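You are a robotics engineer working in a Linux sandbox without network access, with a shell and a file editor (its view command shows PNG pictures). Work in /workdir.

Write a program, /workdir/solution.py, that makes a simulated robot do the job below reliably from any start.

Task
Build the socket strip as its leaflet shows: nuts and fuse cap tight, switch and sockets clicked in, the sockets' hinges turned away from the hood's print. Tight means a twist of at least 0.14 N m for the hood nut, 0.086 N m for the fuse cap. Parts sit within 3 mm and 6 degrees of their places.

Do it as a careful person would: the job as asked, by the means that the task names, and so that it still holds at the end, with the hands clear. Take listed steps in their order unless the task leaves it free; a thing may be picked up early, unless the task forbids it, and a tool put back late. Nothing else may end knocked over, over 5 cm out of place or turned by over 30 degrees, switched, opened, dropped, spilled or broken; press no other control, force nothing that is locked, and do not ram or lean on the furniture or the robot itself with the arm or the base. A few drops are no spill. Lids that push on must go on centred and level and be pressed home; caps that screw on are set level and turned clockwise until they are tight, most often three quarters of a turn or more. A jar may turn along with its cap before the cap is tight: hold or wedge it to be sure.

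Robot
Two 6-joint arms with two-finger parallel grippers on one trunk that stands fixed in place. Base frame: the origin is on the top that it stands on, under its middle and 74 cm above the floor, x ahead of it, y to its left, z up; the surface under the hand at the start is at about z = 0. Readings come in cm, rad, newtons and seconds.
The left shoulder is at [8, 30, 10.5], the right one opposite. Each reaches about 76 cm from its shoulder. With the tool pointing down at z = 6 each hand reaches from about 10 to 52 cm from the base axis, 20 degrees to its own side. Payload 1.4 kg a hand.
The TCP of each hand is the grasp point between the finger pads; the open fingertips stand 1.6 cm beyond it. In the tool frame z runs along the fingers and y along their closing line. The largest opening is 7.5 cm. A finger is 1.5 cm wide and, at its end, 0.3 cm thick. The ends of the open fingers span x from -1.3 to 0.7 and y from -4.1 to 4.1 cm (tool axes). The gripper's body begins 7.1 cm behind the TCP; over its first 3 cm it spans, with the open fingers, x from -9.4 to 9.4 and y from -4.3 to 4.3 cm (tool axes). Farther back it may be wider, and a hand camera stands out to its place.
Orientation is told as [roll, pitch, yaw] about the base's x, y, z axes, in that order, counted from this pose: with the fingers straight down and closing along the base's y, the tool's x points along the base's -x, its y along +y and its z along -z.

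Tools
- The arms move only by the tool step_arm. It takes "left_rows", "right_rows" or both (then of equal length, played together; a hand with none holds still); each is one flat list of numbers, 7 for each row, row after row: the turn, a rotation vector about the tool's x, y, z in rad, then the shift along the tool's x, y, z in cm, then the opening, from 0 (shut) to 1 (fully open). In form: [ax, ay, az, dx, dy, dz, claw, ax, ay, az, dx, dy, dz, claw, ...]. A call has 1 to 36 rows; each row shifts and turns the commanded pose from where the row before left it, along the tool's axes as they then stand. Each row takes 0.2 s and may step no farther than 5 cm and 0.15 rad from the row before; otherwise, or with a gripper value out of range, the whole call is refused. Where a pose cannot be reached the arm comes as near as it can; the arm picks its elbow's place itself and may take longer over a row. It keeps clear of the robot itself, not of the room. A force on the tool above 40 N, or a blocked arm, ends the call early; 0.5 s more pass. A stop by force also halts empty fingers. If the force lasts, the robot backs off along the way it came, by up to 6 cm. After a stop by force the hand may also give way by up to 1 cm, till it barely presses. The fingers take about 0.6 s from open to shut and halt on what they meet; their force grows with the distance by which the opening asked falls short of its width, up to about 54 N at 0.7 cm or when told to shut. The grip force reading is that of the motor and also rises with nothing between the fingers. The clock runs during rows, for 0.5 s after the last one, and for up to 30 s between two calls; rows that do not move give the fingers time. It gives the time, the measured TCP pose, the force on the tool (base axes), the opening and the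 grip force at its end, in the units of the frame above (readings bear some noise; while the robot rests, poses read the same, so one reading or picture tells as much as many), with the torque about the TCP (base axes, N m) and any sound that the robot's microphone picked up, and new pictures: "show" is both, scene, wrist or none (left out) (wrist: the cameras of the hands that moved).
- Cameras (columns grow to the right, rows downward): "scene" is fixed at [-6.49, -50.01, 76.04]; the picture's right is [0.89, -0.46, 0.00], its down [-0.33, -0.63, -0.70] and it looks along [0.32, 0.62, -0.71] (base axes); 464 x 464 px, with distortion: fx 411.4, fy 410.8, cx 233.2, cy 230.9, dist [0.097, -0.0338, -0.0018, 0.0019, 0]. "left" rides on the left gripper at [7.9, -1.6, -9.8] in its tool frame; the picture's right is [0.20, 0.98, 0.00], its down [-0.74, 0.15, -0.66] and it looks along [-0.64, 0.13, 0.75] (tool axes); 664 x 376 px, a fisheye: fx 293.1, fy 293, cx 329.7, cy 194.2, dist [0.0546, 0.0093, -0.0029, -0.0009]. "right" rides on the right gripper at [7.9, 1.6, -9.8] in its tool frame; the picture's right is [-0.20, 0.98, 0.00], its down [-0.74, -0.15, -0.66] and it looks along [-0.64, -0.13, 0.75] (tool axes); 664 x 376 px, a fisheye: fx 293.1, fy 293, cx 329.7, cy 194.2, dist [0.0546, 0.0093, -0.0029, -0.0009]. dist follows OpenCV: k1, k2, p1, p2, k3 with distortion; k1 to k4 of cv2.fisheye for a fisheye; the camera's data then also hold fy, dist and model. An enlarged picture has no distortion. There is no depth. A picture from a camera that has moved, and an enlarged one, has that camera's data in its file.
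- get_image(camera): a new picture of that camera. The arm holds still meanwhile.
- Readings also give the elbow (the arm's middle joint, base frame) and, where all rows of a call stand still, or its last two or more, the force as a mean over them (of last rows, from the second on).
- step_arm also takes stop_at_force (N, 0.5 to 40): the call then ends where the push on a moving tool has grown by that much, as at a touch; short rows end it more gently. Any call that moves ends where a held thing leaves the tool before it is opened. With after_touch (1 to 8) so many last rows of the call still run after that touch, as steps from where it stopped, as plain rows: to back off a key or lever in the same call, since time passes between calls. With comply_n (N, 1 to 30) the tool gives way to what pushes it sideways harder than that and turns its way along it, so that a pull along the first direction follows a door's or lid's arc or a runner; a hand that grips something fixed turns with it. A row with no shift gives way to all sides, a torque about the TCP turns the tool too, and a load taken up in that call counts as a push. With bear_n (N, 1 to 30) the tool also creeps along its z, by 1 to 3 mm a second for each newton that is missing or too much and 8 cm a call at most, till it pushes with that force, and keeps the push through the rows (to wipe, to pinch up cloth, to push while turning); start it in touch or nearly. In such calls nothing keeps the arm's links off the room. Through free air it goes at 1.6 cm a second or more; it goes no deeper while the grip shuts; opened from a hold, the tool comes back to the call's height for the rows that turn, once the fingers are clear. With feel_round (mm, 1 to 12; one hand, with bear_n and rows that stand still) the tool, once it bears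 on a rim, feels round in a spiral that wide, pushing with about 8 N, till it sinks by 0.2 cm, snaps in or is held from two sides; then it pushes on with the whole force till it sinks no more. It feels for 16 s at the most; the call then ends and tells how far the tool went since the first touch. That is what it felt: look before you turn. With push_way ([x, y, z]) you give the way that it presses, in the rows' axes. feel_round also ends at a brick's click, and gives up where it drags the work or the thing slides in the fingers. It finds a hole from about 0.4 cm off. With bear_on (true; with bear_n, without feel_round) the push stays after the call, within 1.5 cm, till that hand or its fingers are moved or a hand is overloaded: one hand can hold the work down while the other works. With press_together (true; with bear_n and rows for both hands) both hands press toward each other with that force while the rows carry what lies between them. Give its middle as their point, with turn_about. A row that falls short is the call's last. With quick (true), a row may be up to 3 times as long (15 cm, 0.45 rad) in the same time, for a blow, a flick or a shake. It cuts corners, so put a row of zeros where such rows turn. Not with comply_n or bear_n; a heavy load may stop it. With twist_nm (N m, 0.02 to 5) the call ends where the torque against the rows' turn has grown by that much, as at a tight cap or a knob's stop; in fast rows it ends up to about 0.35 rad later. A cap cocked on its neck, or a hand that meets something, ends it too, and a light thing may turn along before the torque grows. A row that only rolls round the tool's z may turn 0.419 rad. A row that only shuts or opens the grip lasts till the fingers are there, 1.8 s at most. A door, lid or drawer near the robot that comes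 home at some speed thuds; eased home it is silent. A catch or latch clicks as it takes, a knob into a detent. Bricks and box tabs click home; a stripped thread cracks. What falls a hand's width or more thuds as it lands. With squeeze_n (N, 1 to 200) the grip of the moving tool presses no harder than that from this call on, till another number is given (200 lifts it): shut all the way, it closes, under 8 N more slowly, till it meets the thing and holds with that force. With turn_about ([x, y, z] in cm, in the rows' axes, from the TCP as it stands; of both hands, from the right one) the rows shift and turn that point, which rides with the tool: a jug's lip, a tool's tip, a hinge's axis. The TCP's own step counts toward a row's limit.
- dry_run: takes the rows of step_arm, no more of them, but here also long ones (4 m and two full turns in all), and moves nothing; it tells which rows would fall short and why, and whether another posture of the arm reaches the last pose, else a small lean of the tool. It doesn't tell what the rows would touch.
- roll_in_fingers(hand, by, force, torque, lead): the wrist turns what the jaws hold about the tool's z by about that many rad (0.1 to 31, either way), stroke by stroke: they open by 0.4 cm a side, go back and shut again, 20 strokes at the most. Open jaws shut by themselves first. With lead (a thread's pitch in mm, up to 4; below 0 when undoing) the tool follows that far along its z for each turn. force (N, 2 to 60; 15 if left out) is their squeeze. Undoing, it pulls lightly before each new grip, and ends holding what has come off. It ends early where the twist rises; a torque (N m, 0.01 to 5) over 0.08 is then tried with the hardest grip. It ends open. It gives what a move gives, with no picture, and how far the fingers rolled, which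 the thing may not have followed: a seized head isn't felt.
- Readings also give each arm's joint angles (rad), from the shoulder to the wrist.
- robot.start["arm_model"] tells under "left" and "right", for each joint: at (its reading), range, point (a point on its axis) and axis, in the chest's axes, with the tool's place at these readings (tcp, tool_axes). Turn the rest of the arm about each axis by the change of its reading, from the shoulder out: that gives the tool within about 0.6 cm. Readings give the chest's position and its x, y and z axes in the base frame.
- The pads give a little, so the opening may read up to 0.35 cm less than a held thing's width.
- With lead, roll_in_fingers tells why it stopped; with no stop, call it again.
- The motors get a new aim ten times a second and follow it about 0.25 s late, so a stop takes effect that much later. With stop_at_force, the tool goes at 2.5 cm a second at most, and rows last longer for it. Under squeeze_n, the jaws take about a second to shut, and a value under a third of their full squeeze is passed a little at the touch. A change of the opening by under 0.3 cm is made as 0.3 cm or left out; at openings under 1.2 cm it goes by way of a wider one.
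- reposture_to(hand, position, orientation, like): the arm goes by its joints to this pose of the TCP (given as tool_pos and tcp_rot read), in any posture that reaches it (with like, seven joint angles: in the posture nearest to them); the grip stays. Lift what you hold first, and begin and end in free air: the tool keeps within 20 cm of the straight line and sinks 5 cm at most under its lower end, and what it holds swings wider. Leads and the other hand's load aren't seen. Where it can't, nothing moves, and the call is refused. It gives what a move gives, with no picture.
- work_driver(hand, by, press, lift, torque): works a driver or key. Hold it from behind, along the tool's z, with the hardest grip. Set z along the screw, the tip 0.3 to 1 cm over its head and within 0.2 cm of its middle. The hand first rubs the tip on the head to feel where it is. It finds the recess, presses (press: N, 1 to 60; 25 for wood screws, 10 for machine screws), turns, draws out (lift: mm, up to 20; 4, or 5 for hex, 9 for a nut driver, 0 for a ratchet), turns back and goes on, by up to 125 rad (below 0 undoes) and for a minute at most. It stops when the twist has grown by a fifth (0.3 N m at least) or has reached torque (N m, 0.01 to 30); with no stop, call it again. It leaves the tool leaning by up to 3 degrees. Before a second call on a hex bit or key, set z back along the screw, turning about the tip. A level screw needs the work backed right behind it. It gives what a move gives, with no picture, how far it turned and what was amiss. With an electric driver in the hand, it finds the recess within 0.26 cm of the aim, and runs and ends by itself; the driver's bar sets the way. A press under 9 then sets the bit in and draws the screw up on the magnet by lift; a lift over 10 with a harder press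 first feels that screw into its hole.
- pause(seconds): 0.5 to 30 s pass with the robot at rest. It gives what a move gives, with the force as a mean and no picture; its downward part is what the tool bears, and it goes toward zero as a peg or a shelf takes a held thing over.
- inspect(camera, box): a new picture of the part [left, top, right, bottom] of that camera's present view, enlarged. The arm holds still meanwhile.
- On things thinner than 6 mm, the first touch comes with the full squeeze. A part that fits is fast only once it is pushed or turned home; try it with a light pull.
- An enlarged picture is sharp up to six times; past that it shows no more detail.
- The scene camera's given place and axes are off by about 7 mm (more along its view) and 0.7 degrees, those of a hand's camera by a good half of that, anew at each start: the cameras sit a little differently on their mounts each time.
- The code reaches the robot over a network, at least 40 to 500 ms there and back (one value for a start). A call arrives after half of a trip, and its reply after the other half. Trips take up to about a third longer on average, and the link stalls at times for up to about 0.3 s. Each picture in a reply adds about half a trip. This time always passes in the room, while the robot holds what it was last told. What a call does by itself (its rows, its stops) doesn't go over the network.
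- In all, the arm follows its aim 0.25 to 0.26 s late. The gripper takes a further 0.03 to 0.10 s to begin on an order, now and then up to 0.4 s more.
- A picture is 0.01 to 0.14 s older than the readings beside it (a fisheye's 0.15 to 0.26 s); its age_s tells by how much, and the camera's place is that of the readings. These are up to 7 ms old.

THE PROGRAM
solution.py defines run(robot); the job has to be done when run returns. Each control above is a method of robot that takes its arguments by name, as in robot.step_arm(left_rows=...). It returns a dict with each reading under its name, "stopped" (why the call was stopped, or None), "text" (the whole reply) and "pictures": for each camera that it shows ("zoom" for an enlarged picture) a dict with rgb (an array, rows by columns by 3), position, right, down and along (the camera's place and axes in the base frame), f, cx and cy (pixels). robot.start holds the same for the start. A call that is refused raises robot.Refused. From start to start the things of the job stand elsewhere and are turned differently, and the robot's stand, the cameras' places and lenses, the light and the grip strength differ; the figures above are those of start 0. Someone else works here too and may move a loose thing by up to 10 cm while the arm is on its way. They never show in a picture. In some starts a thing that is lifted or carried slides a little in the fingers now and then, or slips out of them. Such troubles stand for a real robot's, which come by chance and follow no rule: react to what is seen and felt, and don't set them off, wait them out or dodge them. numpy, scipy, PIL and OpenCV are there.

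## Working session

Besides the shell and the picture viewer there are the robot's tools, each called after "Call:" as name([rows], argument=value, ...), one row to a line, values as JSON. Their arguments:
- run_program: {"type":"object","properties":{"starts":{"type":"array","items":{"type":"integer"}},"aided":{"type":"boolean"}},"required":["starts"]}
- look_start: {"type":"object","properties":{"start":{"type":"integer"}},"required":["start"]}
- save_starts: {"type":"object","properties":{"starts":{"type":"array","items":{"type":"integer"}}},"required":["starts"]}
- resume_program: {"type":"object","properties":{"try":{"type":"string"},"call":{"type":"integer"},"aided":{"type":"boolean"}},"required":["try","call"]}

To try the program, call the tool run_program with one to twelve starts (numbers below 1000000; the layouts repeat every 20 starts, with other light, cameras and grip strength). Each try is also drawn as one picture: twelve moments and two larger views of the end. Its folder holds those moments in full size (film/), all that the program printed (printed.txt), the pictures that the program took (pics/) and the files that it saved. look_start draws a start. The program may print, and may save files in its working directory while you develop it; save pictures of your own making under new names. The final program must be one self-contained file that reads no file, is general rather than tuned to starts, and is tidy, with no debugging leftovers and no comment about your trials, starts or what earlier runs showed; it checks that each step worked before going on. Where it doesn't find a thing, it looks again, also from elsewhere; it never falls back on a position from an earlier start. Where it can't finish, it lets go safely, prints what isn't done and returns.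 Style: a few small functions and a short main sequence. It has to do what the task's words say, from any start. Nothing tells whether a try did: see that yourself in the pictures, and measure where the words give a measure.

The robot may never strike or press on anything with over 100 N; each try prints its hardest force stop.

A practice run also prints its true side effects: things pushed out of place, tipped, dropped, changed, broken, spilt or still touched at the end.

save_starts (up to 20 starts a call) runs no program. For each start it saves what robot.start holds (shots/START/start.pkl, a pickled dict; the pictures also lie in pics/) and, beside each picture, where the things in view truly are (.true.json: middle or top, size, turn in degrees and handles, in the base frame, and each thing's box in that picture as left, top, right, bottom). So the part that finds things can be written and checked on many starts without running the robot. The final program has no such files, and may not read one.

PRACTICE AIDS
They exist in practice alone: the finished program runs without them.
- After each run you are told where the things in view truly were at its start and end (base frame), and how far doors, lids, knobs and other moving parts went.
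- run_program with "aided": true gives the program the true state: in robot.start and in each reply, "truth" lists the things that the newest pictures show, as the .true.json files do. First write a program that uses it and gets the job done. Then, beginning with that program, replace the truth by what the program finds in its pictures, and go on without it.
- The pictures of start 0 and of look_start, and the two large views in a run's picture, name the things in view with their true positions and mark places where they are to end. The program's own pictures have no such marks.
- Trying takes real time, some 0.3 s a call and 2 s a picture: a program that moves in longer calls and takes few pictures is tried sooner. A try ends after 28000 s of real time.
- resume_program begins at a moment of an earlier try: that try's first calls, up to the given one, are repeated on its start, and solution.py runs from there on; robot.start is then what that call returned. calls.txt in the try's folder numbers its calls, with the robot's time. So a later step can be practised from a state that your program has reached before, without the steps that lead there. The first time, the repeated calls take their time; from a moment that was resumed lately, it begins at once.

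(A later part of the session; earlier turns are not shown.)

```bash
cd /workdir && cat src/d_vision.py src/e_arm.py src/f_parts.py
```

```text
# ---------------------------------------------------------------- fitting shapes to pictures

Body = namedtuple("Body", "shape frame blind", defaults=[False])
Outline = namedtuple("Outline", "points normals contrast ends along")
Fit = namedtuple("Fit", "frame quality count info")
GOOD = 0.45  # the share of a shape's edges that a picture has to bear out
VIVID = np.float32(2.5 * np.eye(3) - 0.5)  # hue counts for more than brightness, which shadows change


class Picture:
    """An enlarged picture with its pinhole camera."""

    def __init__(self, data, frame):
        self.frame, self.rgb = frame, data["rgb"]
        self.f, self.centre = data["f"], np.array([data["cx"], data["cy"]])
        self.size = np.array(self.rgb.shape[1::-1])
        self.levels = {}

    @property
    def eye(self):
        return self.frame[:3, 3]

    def pixels(self, points):
        seen = apply(inv(self.frame), points)
        return self.centre + self.f * seen[..., :2] / np.maximum(seen[..., 2:], 0.5)

    def rays(self, pixels):
        flat = (pixels - self.centre) / self.f
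        return np.c_[flat, np.ones(len(flat))] @ self.frame[:3, :3].T

    def bounds(self, body):
        pixels = self.pixels(apply(body.frame, body.shape.points))
        return np.clip(pixels.min(0) - 20, 0, self.size), np.clip(pixels.max(0) + 20, 0, self.size)

    def holds(self, pixels, margin=4):
        return ((pixels > margin) & (pixels < self.size - 1 - margin)).all(-1)

    def gradients(self, step=1):
        """Colour steps across and down the picture shrunk by step, in grey levels of a sharp edge."""
        if step not in self.levels:
            smooth = cv2.GaussianBlur(self.rgb @ VIVID, (0, 0), 0.9 * step)[::step, ::step]
            gain = 0.42 * 130 / np.clip(np.median(self.rgb), 70, 190)
            self.levels[step] = [cv2.Sobel(smooth, -1, *way) * np.float32(gain) for way in ((1, 0), (0, 1))]
        return self.levels[step]


def outline(picture, body, others, spacing=5.0, limit=900):
    """Points on a body's visible edges, with the colour step that is expected across each."""
    shape, frame = body.shape, body.frame
    ends = shape.drawn_edges(apply(inv(frame), picture.eye))
    tips = picture.pixels(apply(frame, shape.points[ends]))
    length = np.minimum(norm(tips[:, 1] - tips[:, 0], axis=1), 2500)
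    total = np.r_[0, np.cumsum(length)]
    marks = np.arange(spacing / 2, total[-1], spacing)
    edge = np.searchsorted(total, marks) - 1
    ends, along = ends[edge], (marks - total[edge]) / length[edge]
    run = shape.points[ends[:, 1]] - shape.points[ends[:, 0]]
    points = shape.points[ends[:, 0]] + along[:, None] * run
    pixels = picture.pixels(apply(frame, points))
    depth = apply(inv(picture.frame) @ frame, points)[:, 2]
    keep = np.flatnonzero(picture.holds(pixels) & (depth > 2))
    if len(keep) > 2 * limit:
        keep = keep[np.linspace(0, len(keep) - 1, 2 * limit).astype(int)]
    ends, along, run, points, pixels, depth = (a[keep] for a in (ends, along, run, points, pixels, depth))
    normals = (picture.pixels(apply(frame, points + 1e-3 * run)) - pixels)[:, ::-1] * [1, -1]
    normals /= norm(normals, axis=1, keepdims=True) + 1e-12
    rays = picture.rays(np.vstack([pixels, pixels - 1.5 * normals, pixels + 1.5 * normals]))
    nearest, colour = np.full(len(rays), 1e5), np.tile(np.array(MAT, float), (len(rays), 1))
    for each in [body, *others]:
        met, shade = each.shape.cast(each.frame, picture.eye, rays)
        colour[met < nearest] = np.nan if each.blind else shade[met < nearest]
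        nearest = np.minimum(nearest, met)
    _, before, after = colour.reshape(3, -1, 3)
    contrast = np.nan_to_num(after - before) @ VIVID
    seen = (nearest[:len(points)] > depth - 0.04) & (norm(contrast, axis=1) > 24)
    return Outline(*(a[seen] for a in (points, normals, contrast, ends, along)))


def importance(edges):
    return np.minimum(norm(edges.contrast, axis=1) / 150, 1)


def agreement(step, expected):
    """How well a measured colour step bears out an edge of the expected size, from 0 to 1."""
    return np.tanh(np.maximum(step, 0) / (10 + 0.25 * expected)) ** 2


def edge_offsets(picture, frame, edges, reach):
    """Offsets and strengths of the matching colour steps across each outline point."""
    offsets = np.arange(-reach - 1, reach + 2, dtype=float)
    pixels = picture.pixels(apply(frame, edges.points))
    grid = (pixels[:, None] + offsets[:, None] * edges.normals[:, None]).astype(np.float32)
    across, down = (cv2.remap(g, grid, None, cv2.INTER_LINEAR) for g in picture.gradients(1))
    steps = across * edges.normals[:, None, :1] + down * edges.normals[:, None, 1:]
    size = norm(edges.contrast, axis=1, keepdims=True)
    profile = np.einsum("nsc,nc->ns", steps, edges.contrast / size)
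    low, mid, high = profile[:, :-2], profile[:, 1:-1], profile[:, 2:]
    peak = (mid > low) & (mid >= high)
    fine = np.where(peak, 0.5 * (low - high) / np.minimum(low - 2 * mid + high, -1e-6), 0)
    return offsets[1:-1] + fine, peak * agreement(mid, size)


def edge_rates(picture, frame, edges):
    """Pixels that each outline point moves across its edge for a twist of the body in its own frame."""
    relative = inv(picture.frame) @ frame
    seen = apply(relative, edges.points)
    inward = -(edges.normals * seen[:, :2]).sum(1) / seen[:, 2]
    pull = (np.c_[edges.normals, inward] * picture.f / seen[:, 2:]) @ relative[:3, :3]
    return np.c_[pull, np.cross(edges.points, pull)]


def nearest_edges(offsets, strength, moved_by, width):
    """For each outline point, the way to the edge that most likely is its own, and the trust in it."""
    gaps = offsets - moved_by[:, None]
    weight = strength * np.exp(-0.5 * (gaps / width) ** 2)
    total = weight.sum(1)
    return (weight * gaps).sum(1) / (total + 1e-9), total / (total + 0.25)


def leeway(shifts, turns):
    """The covariance of a pose that may be off by so many cm and degrees along and about its axes."""
    return np.diag(np.r_[np.ones(3) * shifts, np.ones(3) * np.radians(turns)] ** 2)


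def refine(picture, body, others, prior, spread, reaches=(12, 6, 3)):
    """Fit a body to the picture's edges; spread is the covariance of its pose about the prior."""
    frame, stiffness = body.frame, inv(spread)
    for reach in reaches:
        edges = outline(picture, body._replace(frame=frame), others)
        if len(edges.points) < 8:
            return Fit(frame, 0.0, 0, stiffness)
        offsets, strength = edge_offsets(picture, frame, edges, reach)
        rates, step = edge_rates(picture, frame, edges), np.zeros(6)
        drift = twist(inv(prior) @ frame)
        for width in np.geomspace(0.6 * reach, max(0.2 * reach, 0.8), 6):
            gaps, trust = nearest_edges(offsets, strength, rates @ step, width)
            weight = trust * importance(edges) / (8 * (0.3 + 0.2 * width) ** 2)
            info = rates.T @ (weight[:, None] * rates) + stiffness
            step += np.linalg.solve(info, rates.T @ (weight * gaps) - stiffness @ (drift + step))
        frame = frame @ pose(step[:3], step[3:])
    slack = np.clip(0.03 * picture.f / norm(frame[:3, 3] - picture.eye), 1.6, 3)
    near = np.exp(-0.5 * ((offsets - (rates @ step)[:, None]) / slack) ** 2)
    return Fit(frame, np.average((strength * near).max(1), weights=importance(edges)), len(near), info)


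def slide(picture, body, others, reach, step=3):
    """The frame that the best shift across the picture, by up to reach cm, gives a body, and its score."""
    edges = outline(picture, body, others, spacing=2.0 * step, limit=200)
    if len(edges.points) < 8:
        return 0.0, body.frame
    points = apply(body.frame, edges.points)
    depth = np.median(apply(inv(picture.frame), points)[:, 2])
    span = int(reach * picture.f / depth / step) + 1
    field = np.pad(np.dstack(picture.gradients(step)), ((span, span + 1), (span, span + 1), (0, 0)))
    size = norm(edges.contrast, axis=1)
    weight = importance(edges)
    probes = (edges.normals[:, :, None] * (edges.contrast / size[:, None])[:, None]).reshape(-1, 6)
    score = np.zeros((2 * span + 1,) * 2, np.float32)
    corners = np.round(picture.pixels(points) / step).astype(int)
    for (u, v), probe, expected, w in zip(corners, probes.astype(np.float32), size, weight):
        score += w * agreement(field[v:v + 2 * span + 1, u:u + 2 * span + 1] @ probe, np.float32(expected))
    v, u = np.unravel_index(score.argmax(), score.shape)
    way = picture.frame[:3, :2] @ (np.array([u, v]) - span) * step * depth / picture.f
    return score.max() / weight.sum(), shift(*way) @ body.frame
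# ---------------------------------------------------------------- arms

JOINTS = [0, 1, 3, 4, 5, 6]
DOWN = spin(y=180)
WIDEST = 7.5
DRAG = np.array([0.0045, 0.012, 0.0085, 0.006, 0.005, 0.005])  # rad by which friction keeps each joint behind
STIFFNESS = np.array([80, 80, 80, 10, 10, 10]) * 100  # N cm per rad


class Failure(Exception):
    """A step did not work."""


def pointing(position, yaw=0.0, tilt=0.0):
    """A tool pose with the fingers down, facing yaw, and tilted forward by tilt."""
    return shift(*position) @ spin(z=yaw) @ spin(y=-tilt) @ DOWN


class Chain:
    """The kinematics of one arm: a swivel, three joints in an upright plane, and a wrist that leans and rolls."""

    def __init__(self, start, hand):
        model, chest = start["arm_model"][hand], np.array(start["chest position"])
        self.zero, self.points, self.axes = (np.array(model[key])[JOINTS] for key in ("at", "point", "axis"))
        self.points = self.points + chest
        self.axes /= norm(self.axes, axis=1, keepdims=True)
        self.low, self.high = np.array(model["range"])[JOINTS].T
        self.home = pose(model["tcp"] + chest, Rotation.from_matrix(np.transpose(model["tool_axes"])).as_matrix())
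        self.foot = self.points[0] * [1, 1, 0]
        lean, roll = apply(inv(self.home), self.points[4:])
        self.wrist = np.r_[roll[:2], lean[2]]
        self.links = norm(np.diff([*self.points[1:4], apply(self.home, self.wrist)], axis=0), axis=1)
        self.shoulder = complex(self.points[1, 2], norm((self.points[1] - self.foot)[:2]))
        self.signs = np.sign(self.axes[range(6), [2, 1, 1, 1, 0, 2]])
        self.datum = self.zero - self.signs * self.bends(self.home)

    def motion(self, angles):
        """The tool's pose and how each joint shifts and turns it."""
        turn, offset, axes, points = np.eye(3), np.zeros(3), np.zeros((6, 3)), np.zeros((6, 3))
        for i, angle in enumerate(angles - self.zero):
            axes[i], points[i] = turn @ self.axes[i], turn @ self.points[i] + offset
            turn = turn @ cv2.Rodrigues(self.axes[i] * angle)[0]
            offset = points[i] - turn @ self.points[i]
        frame = pose(offset, turn) @ self.home
        return frame, np.vstack([np.cross(axes, frame[:3, 3] - points).T, axes.T])

    def tool(self, angles):
        return self.motion(angles)[0]

    def bends(self, frame):
        """The angles between the links that put the tool at the frame; not numbers if it is too far."""
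        x, y, z = apply(frame, self.wrist) - self.foot
        swivel = np.arctan2(y, x)
        turn = pose(turn=(0, 0, -swivel)) @ frame @ DOWN
        pitch, lean, roll = np.arctan2(turn[0, 2], turn[2, 2]), -np.arcsin(turn[1, 2]), np.arctan2(*turn[1, :2])
        upper, fore, hand = self.links
        span = complex(z, np.hypot(x, y)) + hand * np.exp(1j * pitch) - self.shoulder
        cosine = (abs(span) ** 2 - upper ** 2 - fore ** 2) / (2 * upper * fore)
        elbow = np.arccos(cosine) if abs(cosine) < 0.98 else np.nan
        rise = np.angle(span) - np.angle(upper + fore * np.exp(1j * elbow))
        return np.array([swivel, rise, elbow, pitch - rise - elbow, lean, roll])

    def solve(self, frame):
        return self.datum + self.signs * self.bends(frame)

    def polish(self, frame, angles):
        """Bring angles that nearly give the frame right onto it."""
        now, rates = self.motion(angles)
        miss = np.r_[frame[:3, 3] - now[:3, 3], cv2.Rodrigues(frame[:3, :3] @ now[:3, :3].T)[0].ravel()]
        return angles + np.linalg.solve(rates, miss)


class Arm:
    """One arm with its camera. Its error, six joint offsets and a shift, is found by looking."""

    def __init__(self, robot, hand):
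        self.robot, self.hand, self.chain = robot, hand, Chain(robot.start, hand)
        self.lens = robot.start["pictures"][hand]
        self.error, self.opening, self.load, self.grip = np.zeros(9), WIDEST, None, None
        self.note(robot.start)
        self.aim, self.command = self.read, self.tool
        axes = Rotation.from_matrix(np.transpose([self.lens[key] for key in ("right", "down", "along")]))
        self.mount = inv(self.tool) @ pose(self.lens["position"], axes.as_matrix())

    def note(self, reply):
        self.reply = reply
        turn = Rotation.from_euler("xyz", self.reading("tcp_rot")).as_matrix()
        frame = pose(self.reading("tool_pos"), turn) @ DOWN
        self.read = self.chain.polish(frame, np.array(self.reading("joint angles"))[JOINTS])

    def reading(self, name):
        return self.reply[f"{self.hand}_{name}"]

    def tool_at(self, angles):
        """Where the tool truly is at these readings."""
        return shift(*self.error[6:]) @ self.chain.tool(angles + self.error[:6])

    @property
    def tool(self):
        return self.tool_at(self.read)

    @property
    def width(self):
        return self.reading("gripper_width")

    def solve(self, frame):
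        """The readings at which the tool is truly at the frame."""
        frame = shift(*-self.error[6:]) @ frame
        return self.chain.polish(frame, self.chain.solve(frame)) - self.error[:6]

    def room(self, frame):
        """By how many rad the joints stay within their limits with the tool at the frame."""
        angles = self.chain.solve(shift(*-self.error[6:]) @ frame) - self.error[:6]
        room = np.minimum(angles - self.chain.low, self.chain.high - angles).min()
        return -1.0 if np.isnan(room) else room

    def rows(self, route, pace=1.0):
        """Rows, rounded as the robot takes them, through a list of joint angles, and the pose that they command."""
        rows, begin, command = [], self.aim, self.command
        for goal in np.clip(route, self.chain.low + 0.003, self.chain.high - 0.003):
            for count in itertools.count(max(1, int(np.abs(goal - begin).max() / 0.2 / pace))):
                frames = [self.chain.tool(angles) for angles in np.linspace(begin, goal, count + 1)]
                steps = [twist(inv(a) @ b) for a, b in zip(frames, frames[1:])]
                if max(max(norm(step[:3]) / 4.8, norm(step[3:]) / 0.148) for step in steps) < pace:
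                    break
            for frame in frames[1:]:
                step = twist(inv(command) @ frame)
                way, turn = step[:3].round(2), step[3:].round(4)
                rows.append([*turn, *way, self.opening / WIDEST])
                command = command @ pose(way, turn)
            begin = goal
        return np.array(rows), command

    def allows(self, route):
        """Whether the robot can follow the route without meeting itself."""
        rows = self.rows(route, pace=3)[0]
        return "fall short" not in self.robot.dry_run(**{self.hand + "_rows": rows.ravel().tolist()})["text"]

    def reset_aim(self):
        """Tell the arm to stay where it is, so that its aim is known again."""
        self.aim, self.command = self.read, self.chain.tool(self.read)
        self.note(self.robot.reposture_to(hand=self.hand, position=self.reading("tool_pos"),
                                          orientation=self.reading("tcp_rot")))

    def play(self, route, pace=1.0, **options):
        """Follow the route; returns whether it ran to its end."""
        rows, self.command = self.rows(route, pace)
        self.aim = np.clip(route[-1], self.chain.low + 0.003, self.chain.high - 0.003)
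        for first in range(0, len(rows), 36):
            self.note(self.robot.step_arm(**{self.hand + "_rows": rows[first:first + 36].ravel().tolist()}, **options))
            if self.reply["stopped"] or "out of reach" in self.reply["text"]:
                self.reset_aim()
                return False
        return True

    def picture(self, point, radius):
        """An enlarged picture of what lies within the radius round a point."""
        seen = apply(inv(self.tool @ self.mount), point)
        lens = self.lens
        matrix = np.array([[lens["f"], 0, lens["cx"]], [0, lens["fy"], lens["cy"]], [0, 0, 1]])
        middle = cv2.fisheye.projectPoints(seen[None, None], np.zeros(3), np.zeros(3), matrix, np.array(lens["dist"]))[0]
        half = np.clip(lens["f"] * np.arctan(radius / norm(seen)), 56, 230) * np.array([1, 0.5])
        middle = np.clip(middle.ravel(), half, lens["rgb"].shape[1::-1] - half)
        reply = self.robot.inspect(camera=self.hand, box=np.r_[middle - half, middle + half].astype(int).tolist())
        return HandPicture(self, reply["pictures"]["zoom"])


class HandPicture(Picture):
    """A picture from a hand's camera, whose place follows the arm's calibration."""

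    def __init__(self, arm, data):
        super().__init__(data, None)
        self.arm, self.read, self.width = arm, arm.read, round(arm.width, 1)
        self.update()

    def update(self):
        self.tool = self.arm.tool_at(self.read)
        self.frame = self.tool @ self.arm.mount
        self.fingers = Body(finger_shape(self.width), self.tool, blind=True)
# ---------------------------------------------------------------- the parts and where they are


class Part:
    """A part of the kit. It is at frame; seat is its place on the strip, and it looks the same each symmetry degrees."""

    def __init__(self, kind, shape, symmetry, seat=None, name=None):
        self.kind, self.name, self.shape, self.symmetry, self.seat = kind, name or kind, shape, symmetry, seat
        self.low, self.high = shape.points.min(0), shape.points.max(0)
        self.radius = norm(shape.points[:, :2], axis=1).max()
        self.frame = None

    @property
    def body(self):
        return Body(self.shape, self.frame)

    @property
    def middle(self):
        return apply(self.frame, (self.low + self.high) / 2)


def kit():
    """The parts in the order in which the leaflet puts them on the base."""
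    bars = [Part("bar", bar_shape(colour), 180, shift(4.2, y, 0.3), f"{name} bar") for name, (y, colour) in LANES.items()]
    return [*bars,
            Part("gland", gland_shape(), 360, shift(-15, 0, 0.3)),
            Part("block", block_shape(), 180, shift(SWITCH_X, 0, 0.3)),
            Part("hood", hood_shape(), 360, shift(z=0.3)),
            *(Part("nut", nut_shape(), 0, shift(x, 0, 4.1)) for x in STUDS),
            Part("fuse", fuse_shape(), 0, shift(TUBE, 0, 2.0)),
            Part("cap", cap_shape(), 0, shift(TUBE, 0, 4.1)),
            Part("switch", switch_shape(), 360, shift(SWITCH_X, 0, 2.32)),
            *(Part("socket", socket_shape(), 360, shift(x, 0, 1.9)) for x in SOCKET_XS)]


def flat(frame):
    return shift(*frame[:2, 3]) @ spin(z=heading(frame))


class Calibration:
    """A Kalman filter over the arms' errors and the places of the parts that lie on the table."""

    def __init__(self, arms, parts):
        self.arms = arms
        self.rows = {arm: slice(9 * i, 9 * i + 9) for i, arm in enumerate(arms)}
        self.rows.update({part: slice(18 + 3 * i, 21 + 3 * i) for i, part in enumerate(parts)})
        self.spread = np.zeros((18 + 3 * len(parts),) * 2)
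        self.last = {arm: arm.read for arm in arms}
        for arm in arms:
            # In the posture that an arm starts in, its offsets turn the tool but hardly shift it.
            causes = np.eye(9)
            causes[6:, :6] = -arm.chain.motion(arm.read)[1][:3]
            causes *= [0.01, 0.02, 0.025, 0.06, 0.03, 0.04, 0.3, 0.2, 0.25]
            self.spread[self.rows[arm], self.rows[arm]] = causes @ causes.T
        for part in parts:
            self.forget(part)

    def forget(self, part, distance=1.0, degrees=8.0):
        rows = self.rows[part]
        self.spread[rows], self.spread[:, rows] = 0, 0
        self.spread[rows, rows] = np.diag(np.square([distance, distance, np.radians(degrees)]))

    def expect(self, picture, part):
        """How the part's pose as seen changes with the filter's numbers, and that pose's covariance."""
        arm = picture.arm
        own = self.rows[arm].start + np.arange(6)
        self.spread[own, own] += 0.002 ** 2 * np.minimum(norm(picture.read - self.last[arm]), 1)
        self.last[arm] = picture.read
        motion = arm.chain.motion(picture.read + arm.error[:6])[1]
        shifts = motion[:3] + np.cross(motion[3:].T, part.frame[:3, 3] - picture.tool[:3, 3]).T
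        back = part.frame[:3, :3].T
        rates = np.zeros((6, len(self.spread)))
        rates[:, self.rows[arm]] = -np.block([[back @ shifts, back], [back @ motion[3:], np.zeros((3, 3))]])
        rates[[0, 1, 5], self.rows[part]] = np.eye(3)
        ray = np.r_[apply(inv(part.frame), picture.eye) * 0.015 / part.radius, 0, 0, 0]
        return rates, rates @ self.spread @ rates.T + np.outer(ray, ray) + leeway(0.06, 0.2 + 1 / part.radius)

    def learn(self, picture, part, fit):
        rates, spread = self.expect(picture, part)
        gain = self.spread @ rates.T @ inv(spread)
        change = gain @ twist(inv(part.frame) @ fit.frame)
        self.spread -= gain @ (spread - inv(fit.info)) @ gain.T
        for thing, rows in self.rows.items():
            if thing in self.arms:
                thing.error = thing.error + change[rows]
            elif thing.frame is not None:
                thing.frame = thing.frame @ pose([*change[rows][:2], 0], [0, 0, change[rows][2]])
        picture.update()


def find_fingers(picture):
    """Correct the place of a hand's camera by where the fingers show in its picture."""
    fingers = picture.fingers._replace(blind=False)
    _, frame = slide(picture, fingers, [], 1.3)
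    fit = refine(picture, fingers._replace(frame=frame), [], frame, leeway(0.6, 0.3), (20, 12, 6, 3))
    if fit.quality > 0.4:
        picture.arm.mount = inv(fit.frame) @ picture.frame
    return fit.quality
```

```bash
cd /workdir && cat src/g_scene.py src/h_motion.py src/i_plan.py src/j_work.py src/k_fit.py
```

```text
# ---------------------------------------------------------------- looking


class Scene:
    """What is known of the arms and the parts. Parts that are seated become one shape with the strip."""

    def __init__(self, robot):
        self.robot = robot
        self.arms = [Arm(robot, hand) for hand in ("left", "right")]
        self.strip, self.holder = Part("base", base_shape(), 360), Part("holder", holder_shape(), 90)
        self.kit = kit()
        self.parts = [self.strip, self.holder, *self.kit]
        self.calibration = Calibration(self.arms, self.parts)
        self.seated = []
        self.fixtures = [Part("mount", shape, 360) for shape in mount_shapes()]
        for fixture in self.fixtures:
            fixture.frame = shift()

    def add_workplace(self, frame):
        for shape in [leaflet_shape(), *neighbour_shapes()]:
            self.fixtures.append(Part("fixture", shape, 360))
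            self.fixtures[-1].frame = frame

    def obstacles(self, but):
        return self.lying(but) + self.fixtures

    def lying(self, but=None):
        """The parts that are known to be on the table."""
        held = [arm.load for arm in self.arms]
        return [part for part in self.parts if part.frame is not None and part is not but and part not in held]

    def seat(self, part):
        self.seated.append(part)
        part.frame = None
        solids = [moved(each.seat, solid) for each in self.seated for solid in each.shape.solids]
        self.strip.shape = Shape(solids + base_shape().solids)

    def around(self, picture, body):
        """The bodies that may hide a body in the picture, or show behind it."""
        arm = picture.arm
        bodies = [part.body for part in self.lying()]
        if arm.load:
            bodies.append(Body(arm.load.shape, picture.tool @ arm.grip))
        low, high = picture.bounds(body)
        near = [picture.fingers]
        for other in bodies:
            first, last = picture.bounds(other)
            if other.shape is not body.shape and (first < high).all() and (last > low).all():
                near.append(other)
        return near

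    def match(self, picture, body, spread):
        """Fit a body whose pose has this covariance: roughly first if it may be far off."""
        others, prior = self.around(picture, body), body.frame
        reach = 2.5 * np.sqrt(np.diag(spread)[:3].max())
        if reach > 0.6:
            body = body._replace(frame=slide(picture, body, others, min(reach, 4))[1])
        return refine(picture, body, others, prior, spread, (20, 12, 6, 3))

    def measure(self, picture, part):
        """Fit a part on the table; a good fit corrects its place and the arm's error."""
        fit = self.match(picture, part.body, self.calibration.expect(picture, part)[1])
        seen = inv(picture.tool) @ fit.frame
        if fit.quality > GOOD:
            self.calibration.learn(picture, part, fit)
        return fit._replace(frame=picture.tool @ seen)

    def measure_load(self, picture, spread):
        """Fit the part in the hand; a good fit corrects the grip."""
        arm = picture.arm
        fit = self.match(picture, Body(arm.load.shape, picture.tool @ arm.grip), spread)
        if fit.quality > GOOD:
            arm.grip = inv(picture.tool) @ fit.frame
        return fit

    def look(self, arm, part):
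        return self.measure(arm.picture(part.middle, max(part.radius + 1.5, 4.5)), part)
# ---------------------------------------------------------------- moving

CRUISE = 7.5  # the height at which fingertips and loads cross the table
ROOM = 0.04  # rad that joints keep from their limits


def lowest(arm, frame):
    """The height of the lowest point of the hand and its load with the tool at the frame."""
    points = hand_shape(round(arm.opening, 1)).points
    if arm.load:
        points = np.vstack([points, apply(arm.grip, arm.load.shape.points)])
    return apply(frame, points)[:, 2].min()


def raised(arm, frame, height=CRUISE):
    """The frame lifted till all is above the height, and leaned outward as far as the joints need it."""
    x, y, _ = frame[:3, 3] - arm.chain.foot
    axis = np.array([y, -x, 0]) / np.hypot(x, y)
    for inward, lean in itertools.product((0, 3, 6), np.radians(np.arange(0, 50, 2))):
        leaned = pose(frame[:3, 3] + inward * np.cross(axis, [0, 0, 1]), pose(turn=axis * lean)[:3, :3] @ frame[:3, :3])
        leaned = shift(z=max(height - lowest(arm, leaned), 0)) @ leaned
        if arm.room(leaned) > ROOM / 2:
            return leaned
    raise Failure("the arm cannot rise there")


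def straight(arm, start, end, step=2.5):
    """Joint angles along the straight way between two frames."""
    way = twist(inv(start) @ end)
    count = 1 + int(max(norm(way[:3]) / step, norm(way[3:]) / 0.14))
    route = [arm.solve(start @ pose(*np.split(way * share / count, 2))) for share in range(1, count + 1)]
    return [angles for angles in route if np.isfinite(angles).all()]


def leading(arm, route):
    """The route with its end pushed on by as much as friction keeps the joints back."""
    before = [arm.read, *route][-2]
    return [*route[:-1], route[-1] + DRAG * np.tanh((route[-1] - before) / 0.003)]


def upright_way(arm, frame):
    """Joint angles from the frame straight up, as far as the joints allow, and on to the height for crossing."""
    top = raised(arm, frame)
    rungs = [shift(z=z) @ frame for z in np.arange(0, min(top[2, 3] - frame[2, 3], 4.6), 1.5)]
    rungs = [frame, *itertools.takewhile(lambda rung: arm.room(rung) > 0, rungs[1:])]
    return [*map(arm.solve, rungs), *straight(arm, rungs[-1], top)]


def way_to(arm, frame):
    """The route up, across the table and down to the frame."""
    up, down = upright_way(arm, arm.tool), upright_way(arm, frame)[::-1]
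    between = np.linspace(up[-1], down[0], 2 + int(np.abs(up[-1] - down[0]).max() / 0.4))[1:-1]
    return [*up[1:], *(arm.solve(raised(arm, arm.tool_at(angles), CRUISE - 0.5)) for angles in between), *down]


def travel(arm, frame):
    route = leading(arm, way_to(arm, frame))
    if not arm.play([*route, route[-1]]):
        raise Failure("the arm was stopped on its way")


def move(arm, frame, step=2.5, **options):
    return arm.play(leading(arm, straight(arm, arm.tool, frame, step)), **options)


def shaking(route, first, last, shoulder=1.0):
    """The route with a shake on it that frees the joints from friction; its size goes from first to last."""
    sizes = np.linspace(first, last, len(route)) * (-1) ** np.arange(len(route))
    return [*(np.array(route) + sizes[:, None] * DRAG * [1, shoulder, -1, 1, 1, 1]), route[-1]]


def settle(arm, frame, tolerance=0.08, tries=3):
    """Bring the tool right to the frame."""
    goal = aim = arm.solve(frame)
    for _ in range(tries):
        miss = twist(inv(frame) @ arm.tool)
        if norm(miss[:2]) < tolerance and abs(miss[2]) < 2 * tolerance and norm(miss[3:]) < 0.01:
            break
        arm.play(shaking([aim] * 8, 1.8, 0.6))
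        aim = aim + 0.5 * (goal - arm.read)


def ease_up(arm, height):
    """Rise straight up with the joints kept free, so that the hand does not swerve."""
    arm.play(shaking(straight(arm, arm.tool, shift(z=height) @ arm.tool, 0.35), 1.2, 1.2))


def press(arm, point, force):
    """Push down on a point with the force, and let up again."""
    motion = arm.chain.motion(arm.read + arm.error[:6])[1]
    push = np.array([0, 0, -force])
    strain = motion.T @ np.r_[push, np.cross(point - arm.tool[:3, 3], push)] / STIFFNESS
    arm.play([arm.read + share * strain for share in (0.2, 0.4, 0.6, 0.8, 1, 1, 1)])
    heard = arm.reply["text"]
    arm.play([arm.read + share * strain for share in (0.6, 0.3, 0)])
    return heard


def set_fingers(arm, opening, **options):
    arm.opening = opening
    arm.play([arm.aim], **options)


def park(arm):
    """Fold the arm up, out of the other's way."""
    side = np.sign(arm.chain.foot[1])
    spot = pointing(arm.chain.foot + [21, 5 * side, 21], 13 * side, 30)
    if norm((arm.tool - spot)[:3, 3]) > 4:
        travel(arm, spot)
# ---------------------------------------------------------------- choosing an arm and a grip

# In a part's frame: where the fingertips go, which way the tool faces, and the part's width between the fingers.
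Hold = namedtuple("Hold", "tips yaw width")
HOLDS = {
    "bar": [Hold((0, 0, 0.3), yaw, 0.6) for yaw in (0, 180)],
    "gland": [Hold((-2.05, 0, 0.7), 0, 2.77), Hold((-1.5, 0, 0.75), 180, 2.77)],
    "block": [Hold((0, 0, 0.7), yaw, 1.8 if yaw % 180 else 3.8) for yaw in range(0, 360, 90)],
    "hood": [Hold((0, 0, 1.6), yaw, 6) for yaw in (0, 180)],
    "nut": [Hold((0, 0, 0.3), yaw, 2.14) for yaw in range(0, 360, 30)],
    "fuse": [Hold((0, 0, 2.1), yaw, 0.6) for yaw in range(0, 360, 30)],
    "cap": [Hold((0, 0, 0.6), yaw, 1.94) for yaw in range(0, 360, 30)],
    "switch": [Hold((0, 0, 1.35), yaw, 3.3) for yaw in (0, 180)],
    "socket": [Hold((0, 0, 2.65), yaw, 4.35) for yaw in (90, 270)],
}
TILTS, LEANS = (0, 10, 20, 30, 40, -15, -30), (0, 8, -8, 16, -16)
Grip = namedtuple("Grip", "cost arm hold tool gape goal", defaults=[None, None])


def tool_for(hold, tilt=0, lean=0):
    """The tool's pose in the part's frame, tilted about the fingers' closing line and leaned to a side."""
    rise = np.abs(np.sin(np.radians([tilt, lean]))) @ [0.5, hold.width / 3]
    return shift(z=rise) @ pointing(hold.tips, hold.yaw, tilt) @ spin(x=lean) @ shift(z=-FINGERTIP)


def clearance(scene, part, tool, width):
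    """The gap, up to 1 cm, between the hand and everything but the part."""
    hand = hand_shape(round(width, 1))
    gap = min(1, 3 * apply(tool, hand.points)[:, 2].min())
    for other in scene.obstacles(but=part):
        if other.shape.gap(apply(inv(other.frame), tool[None, :3, 3]), 17) < 17:
            gap = other.shape.gap(apply(inv(other.frame) @ tool, hand.wire), gap)
            gap = hand.gap(apply(inv(tool) @ other.frame, other.shape.points), gap)
    return gap


def risk(scene, arm, part, tool, width):
    """How undesirable it is to have the hand there: infinite if it cannot be."""
    room = arm.room(tool)
    room = min(room, arm.room(shift(z=2.5) @ tool)) if room > ROOM else 0
    gap = clearance(scene, part, tool, width) if room > ROOM else 0
    return np.inf if gap < 0.05 else 0.15 / room + 10 * (1 - gap) ** 3


def ranked(grips):
    return sorted((grip for grip in grips if grip.cost < np.inf), key=lambda grip: grip.cost)


def taking(scene, part, start, grips):
    """The best of the grips that can be had with the part at the start; among others the fingers open less."""
    found = []
    for grip in ranked(grips):
        if len(found) >= 8 and grip.cost > found[7].cost:
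            break
        for spare, extra in ((1.4, 0), (0.7, 2)):
            gape = min(grip.hold.width + spare, WIDEST)
            cost = risk(scene, grip.arm, part, start @ grip.tool, gape)
            found = ranked([*found, grip._replace(cost=grip.cost + cost + extra, gape=gape)])
            if cost < 3:
                break
    return found[:8]


def leaving(scene, part, grip, goals):
    """The grip with the best of the goals for it to leave the part at."""
    costs = [risk(scene, grip.arm, part, goal @ grip.tool, grip.hold.width + 0.3) for goal in goals]
    return grip._replace(cost=grip.cost + min(costs), goal=goals[np.argmin(costs)])


def seating_grips(scene, part):
    """The upright grips with which the part can be brought to the mouth of its seat."""
    mouth = shift(z=FITS[part.kind].entry) @ scene.strip.frame @ part.seat
    goals = [mouth @ spin(z=turn) for turn in range(0, 360, part.symmetry or 30)]
    return ranked(leaving(scene, part, Grip(0, arm, hold, tool_for(hold)), goals)
                  for arm in scene.arms for hold in HOLDS[part.kind])


def free_places(scene, part):
    """Poses on the open table between the arms and the strip where the part would have room."""
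    x, y = scene.strip.frame[:2, 3]
    spots = itertools.product(np.arange(17, x + 9, 2.0), np.arange(y - 28, y + 28, 2.0))
    places = [shift(*spot) @ spin(z=turn) for spot in spots for turn in range(0, 360, 30)]
    outline = part.shape.points * [1, 1, 0] if part.radius > 4 else disc(part.radius, [0], MAT, sides=8).points
    outline = np.vstack([outline * share + [0, 0, 0.2] for share in (0, 0.3, 0.6, 1)])[::1 + len(outline) // 20]
    points = np.array([apply(place, outline) for place in places])
    room = np.full(len(places), 3.0)
    for other in scene.obstacles(but=part):
        local = apply(inv(other.frame), points)
        outside = np.maximum(other.low - local, local - other.high)[..., :2]
        room = np.minimum(room, norm(np.maximum(outside, 0), axis=2).min(1))
    return [place for place, gap in zip(places, room) if gap >= min(room.max(), 3) - 1e-6]


def relay_grips(scene, part, seating):
    """Grips that bring the part to a free place from which a seating grip can take it."""
    grips = [Grip((tilt / 15) ** 2 + (lean / 7) ** 2, arm, hold, tool_for(hold, tilt, lean))
             for arm in scene.arms for hold in HOLDS[part.kind] for tilt in TILTS for lean in LEANS]
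    seating = seating[:1] if part.symmetry == 0 else seating
    ease = {}
    for index, place in enumerate(places := free_places(scene, part)):
        ease[index] = max(min(grip.arm.room(place @ grip.tool), 0.35) for grip in seating)
    found = []
    for grip in taking(scene, part, part.frame, grips):
        def merit(index):
            room = min(ease[index], grip.arm.room(places[index] @ grip.tool), 0.3)
            return room - 0.002 * norm((places[index] - part.frame)[:2, 3])
        goals = [places[index] for index in sorted(ease, key=merit)[-12:] if taking(scene, part, places[index], seating)]
        found += [leaving(scene, part, grip, goals)] if goals else []
    return ranked(found)


def allowed(scene, part, grips):
    """The first of the grips that the robot can get to without meeting itself."""
    for grip in grips[:10]:
        clear_way(scene, grip.arm)
        if grip.arm.allows(way_to(grip.arm, part.frame @ grip.tool)):
            return grip
# ---------------------------------------------------------------- picking and placing

SQUEEZE = {"fuse": 15, "hood": 30}


def clear_way(scene, arm):
    for other in scene.arms:
        if other is not arm:
            park(other)


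def look_at_load(scene, arm, spread):
    part = arm.load
    picture = arm.picture(apply(arm.tool @ arm.grip, (part.low + part.high) / 2), max(part.radius + 1.5, 4))
    return scene.measure_load(picture, spread)


def pick(scene, part, grip):
    arm, hold = grip.arm, grip.hold
    arm.opening = grip.gape
    travel(arm, shift(z=part.high[2] + 1.0 - hold.tips[2]) @ part.frame @ grip.tool)
    if scene.look(arm, part).quality < GOOD:
        raise Failure(f"the {part.name} is not where it was")
    grasp = part.frame @ grip.tool
    move(arm, shift(z=0.25) @ grasp)
    settle(arm, grasp, 0.12, 2)
    set_fingers(arm, 0, squeeze_n=SQUEEZE.get(part.kind, 45))
    if abs(arm.width - hold.width) > 0.45:
        raise Failure(f"the fingers missed the {part.name}")
    arm.load, arm.grip = part, inv(arm.tool) @ part.frame
    if part.kind == "fuse":
        ease_up(arm, 2)
    arm.play(leading(arm, upright_way(arm, arm.tool)[1:]))
    look_at_load(scene, arm, leeway([0.25, 0.25, 0.1], [1, 1, 3]))


def let_go(arm):
    """Open the fingers a little and draw them off the part."""
    part, place = arm.load, arm.tool @ arm.grip
    arm.play([arm.read])
    set_fingers(arm, max(arm.width + 0.8, 1.3) if part.kind != "hood" else WIDEST)
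    part.frame, arm.load = place, None
    ease_up(arm, apply(place, part.shape.points)[:, 2].max() - lowest(arm, arm.tool) + 0.8)


def put_down(scene, arm, place):
    part = arm.load
    travel(arm, shift(z=1) @ place @ inv(arm.grip))
    arm.play(shaking(straight(arm, arm.tool, shift(z=-0.15) @ place @ inv(arm.grip), 0.2), 1.2, 0.6))
    let_go(arm)
    part.frame = flat(part.frame)
    scene.calibration.forget(part, 0.3, 3)


def fetch(scene, part):
    """Take the part in a grip that can seat it, by way of a free place if need be; returns the arm."""
    for _ in range(3):
        seaters = seating_grips(scene, part)
        grip = allowed(scene, part, taking(scene, part, part.frame, seaters))
        if grip:
            part.seat = inv(scene.strip.frame) @ shift(z=-FITS[part.kind].entry) @ grip.goal
            pick(scene, part, grip)
            return grip.arm
        grip = allowed(scene, part, relay_grips(scene, part, seaters))
        if not grip:
            break
        pick(scene, part, grip)
        put_down(scene, grip.arm, grip.goal)
    raise Failure(f"no hand can take the {part.name}")
# ---------------------------------------------------------------- bringing parts into their seats

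# Heights over the seat at which a part first meets it and at which it comes to rest, and the spacing of trial spots.
# A part with a square foot goes in with one corner first: that corner, its dips in degrees and how far inside it starts.
Fitting = namedtuple("Fitting", "entry rest spacing corner dips insets", defaults=[(0, 0)] * 3)
FITS = {
    "bar": Fitting(0.58, 0, 0),
    "gland": Fitting(1.8, 0, 0.06, (0.13, 1.29), (12, 8), (0.14, 0.25)),
    "block": Fitting(0.5, 0, 0.06, (0.9, 1.9), (10, 5), (0.25, 0.25)),
    "hood": Fitting(1.9, 0, 0.1),
    "nut": Fitting(1.7, 0.55, 0.08),
    "fuse": Fitting(3.03, 2.0, 0.06),
    "cap": Fitting(0.93, 0.2, 0.08),
    "switch": Fitting(1.78, 0.7, 0.06, (0.98, 1.39), (8, 6), (0.25, 0.25)),
    "socket": Fitting(2.2, 0.2, 0.07),
}


def look_at_seat(scene, arm, part):
    """A picture of a part's seat, and where the strip is in it."""
    picture = arm.picture(apply(scene.strip.frame @ part.seat, (0, 0, 0.5 + FITS[part.kind].entry)),
                          min(max(part.radius + 2, 6), 12))
    scene.calibration.forget(scene.strip, 0.4, 2)
    strip = scene.measure(picture, scene.strip)
    if strip.quality < GOOD:
        raise Failure("the strip is not where it was")
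    return picture, strip.frame


def sight(scene, arm):
    """Look at the load and the strip together; returns where the load's seat is."""
    picture, strip = look_at_seat(scene, arm, arm.load)
    if scene.measure_load(picture, leeway(0.1, [0.5, 0.5, 1.5])).quality < GOOD:
        look_at_load(scene, arm, leeway(0.4, 5))
    return strip @ arm.load.seat


def seating(scene, arm, part, heights):
    """Look for a part that was let go at these heights over its seat; returns the seat and its pose from there."""
    picture, strip = look_at_seat(scene, arm, part)
    goal = strip @ part.seat
    fits = [scene.match(picture, Body(part.shape, goal @ shift(z=z)), leeway([0.23, 0.2, 0.23], 3)) for z in heights]
    fit = max(fits, key=lambda fit: fit.quality)
    part.frame = fit.frame
    return goal, inv(goal) @ fit.frame


def trace(arm, goal, tool, places, step=0.1, size=1.2):
    """Shake the tool along a line of places; they are shifts of its pose in the goal's frame."""
    places = np.array(places, float)
    way = [np.linspace(a, b, 2 + int(norm(b - a) / step))[1:] for a, b in zip(places, places[1:])]
    arm.play(shaking([arm.solve(goal @ shift(*place) @ tool) for place in np.vstack(way)], size, size))


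def lay_bar(scene, arm):
    """Set a bar on its slots and nudge it till its own weight drops it in, one end after the other."""
    part, entry = arm.load, FITS["bar"].entry
    goal, side = hover(scene, arm), np.sign(arm.grip[0, 0])
    held = inv(arm.grip)
    tool = pointing((held[0, 3], 0, 0.85 + FINGERTIP), heading(held @ DOWN))
    x, touch = -0.2 * side, held[2, 3] + entry - tool[2, 3]
    trace(arm, goal, tool, [(x, 0, touch + 1), (x, 0, touch + 0.4), (x, 0, touch - 0.1)], 0.07, 1.6)
    arm.load = None
    for _ in range(6):
        set_fingers(arm, 1.0)
        trace(arm, goal, tool, [(x, y, 0) for y in (0, 0.6, -0.6, 0.6, 0)], 0.12)
        goal, off = seating(scene, arm, part, [0.3])
        if off[2, 3] < 0.36 and abs(off[2, 0]) < 0.024 and abs(off[0, 3]) < 0.15:
            return True
        side = -np.sign(off[2, 0]) if abs(off[2, 0]) > 0.024 else -np.sign(off[0, 3])
        x = (inv(goal) @ arm.tool)[0, 3] - tool[0, 3]
        push = side * 0.55 - off[0, 3] if abs(off[2, 0]) > 0.024 else side * 0.35 - off[0, 3]
        set_fingers(arm, 0, squeeze_n=6)
        trace(arm, goal, tool, [(x, 0, 0), (x + push, 0, 0)], 0.08)
        x += push - 0.15 * side
    return False


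def hover(scene, arm):
    """Bring the load over its seat; returns where that is. The hood is sighted from aside, as it hides the strip."""
    part, entry = arm.load, FITS[arm.load.kind].entry
    over = shift(z=entry + 1) @ scene.strip.frame @ part.seat @ inv(arm.grip)
    if part.kind != "hood":
        travel(arm, over)
        return sight(scene, arm)
    side = scene.strip.frame[:3, 1] * np.sign(scene.strip.frame[:3, 1] @ (arm.chain.foot - over[:3, 3]))
    travel(arm, shift(*8 * side + [0, 0, 3.5]) @ over)
    goal = sight(scene, arm)
    move(arm, shift(z=6.2) @ goal @ inv(arm.grip))
    trace(arm, goal, inv(arm.grip), [(0, 0, 6.2), (0, 0, entry + 0.5)], 0.3)
    return goal


def level_way(top, bottom):
    return [shift(z=z) for z in [top] * 4 + list(np.linspace(top, bottom, 8))]


def corner_way(fit, sides):
    """Poses over the seat: a corner dips in, slides into the mouth's corner, and the part comes upright."""
    keys = np.array([(-1, 0.35, 1), (-1, -0.3, 1), (0.5, -0.35, 1), (0.6, -0.65, 0), (0.3, -0.75, 0)])
    corner, insets, dips = np.multiply(sides, [fit.corner, fit.insets, fit.dips])
    way = []
    for share in [0] * 5 + list(np.linspace(0, 4, 30)):
        inset, z, dip = (np.interp(share, range(5), column) for column in keys.T)
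        way.append(shift(*corner + inset * insets, fit.entry + z) @ spin(-dip * dips[1], dip * dips[0]) @ shift(*-corner))
    return way


def corner_ways(scene, arm, goal):
    """The ways in with a corner first for which the hand has room, the best first."""
    part, fit = arm.load, FITS[arm.load.kind]
    ways = [corner_way(fit, sides) for sides in itertools.product((1, -1), repeat=2)]
    costs = [risk(scene, arm, part, goal @ shift(z=0.15) @ way[12] @ inv(arm.grip), arm.width) for way in ways]
    upright = level_way(fit.entry + 0.4, fit.entry - 0.75)
    return [ways[index] for index in np.argsort(costs) if costs[index] < np.inf] or [upright]


def peck(arm, goal, spot, way):
    """Follow a way down on a spot of the goal with the load; returns where it has got to."""
    arm.play(shaking([arm.solve(goal @ shift(*spot) @ frame @ inv(arm.grip)) for frame in way], 1.8, 1.3))
    return (inv(goal) @ arm.tool @ arm.grip)[:3, 3]


def spiral(count, spacing):
    return spacing * np.sqrt(count) * np.array([np.cos(2.4 * count), np.sin(2.4 * count)])


def tip_in(scene, arm, goal):
    """Get a square foot into the mouth of its seat, one corner first; returns where the seat is."""
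    fit, ways = FITS[arm.load.kind], corner_ways(scene, arm, goal)
    for tries in range(8):
        peck(arm, goal, spiral(tries // 2, fit.spacing), ways[tries % len(ways)])
        goal = sight(scene, arm)
        if (inv(goal) @ arm.tool @ arm.grip)[2, 3] < fit.entry - 0.33:
            return goal
    raise Failure(f"the {arm.load.name} does not enter its seat")


def tap_in(scene, arm, goal):
    """Tap spot after spot with the load till it enters the mouth of its seat; returns where the seat is.

    How far a small part is from the camera is seen poorly, so the height of its first touch corrects that."""
    part, fit = arm.load, FITS[arm.load.kind]
    for _ in range(3):
        ray = (arm.tool @ arm.mount - arm.tool @ arm.grip)[:3, 3] * (part.radius < 2)
        for tries in range(7):
            way = level_way(fit.entry + 0.4, fit.entry - 0.75)
            error = peck(arm, goal, spiral(max(tries - 1, 0), fit.spacing), way)[2] - fit.entry
            if error < (-0.33 if tries else -0.5):
                return goal
            if ray.any() and (error > 0.1 or not tries):
                goal = shift(*ray * error / ray[2]) @ goal
        goal = hover(scene, arm)
    raise Failure(f"the {part.name} does not enter its seat")


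def sink(arm, goal):
    """Work the load down from the mouth of its seat to where it comes to rest."""
    fit, misses = FITS[arm.load.kind], 0
    place = (inv(goal) @ arm.tool @ arm.grip)[:3, 3]
    while place[2] > fit.rest + 0.2:
        way = level_way(place[2] + 0.3 * (misses > 0), max(place[2] - 0.7, fit.rest - 0.4))
        reached = peck(arm, goal, place[:2] + spiral(misses, fit.spacing), way)
        place, misses = (reached, 0) if reached[2] < max(place[2] - 0.25, fit.rest + 0.2) else (place, misses + 1)
        if misses > 12:
            raise Failure(f"the {arm.load.name} sticks in its seat")


def insert(scene, arm):
    goal = hover(scene, arm)
    sink(arm, (tip_in if any(FITS[arm.load.kind].dips) else tap_in)(scene, arm, goal))


def yaw_range(arm, centre):
    """The widest span of headings, first to last clockwise, in which the hand can stand over a point."""
    yaws = np.arange(360, -361, -10)
    fine = [arm.room(pointing(centre, yaw)) > 0.08 for yaw in yaws]
    spans = [[yaw for yaw, _ in group] for ok, group in itertools.groupby(zip(yaws, fine), lambda pair: pair[1]) if ok]
    span = max(spans, key=len)
    return span[0], span[-1]
```

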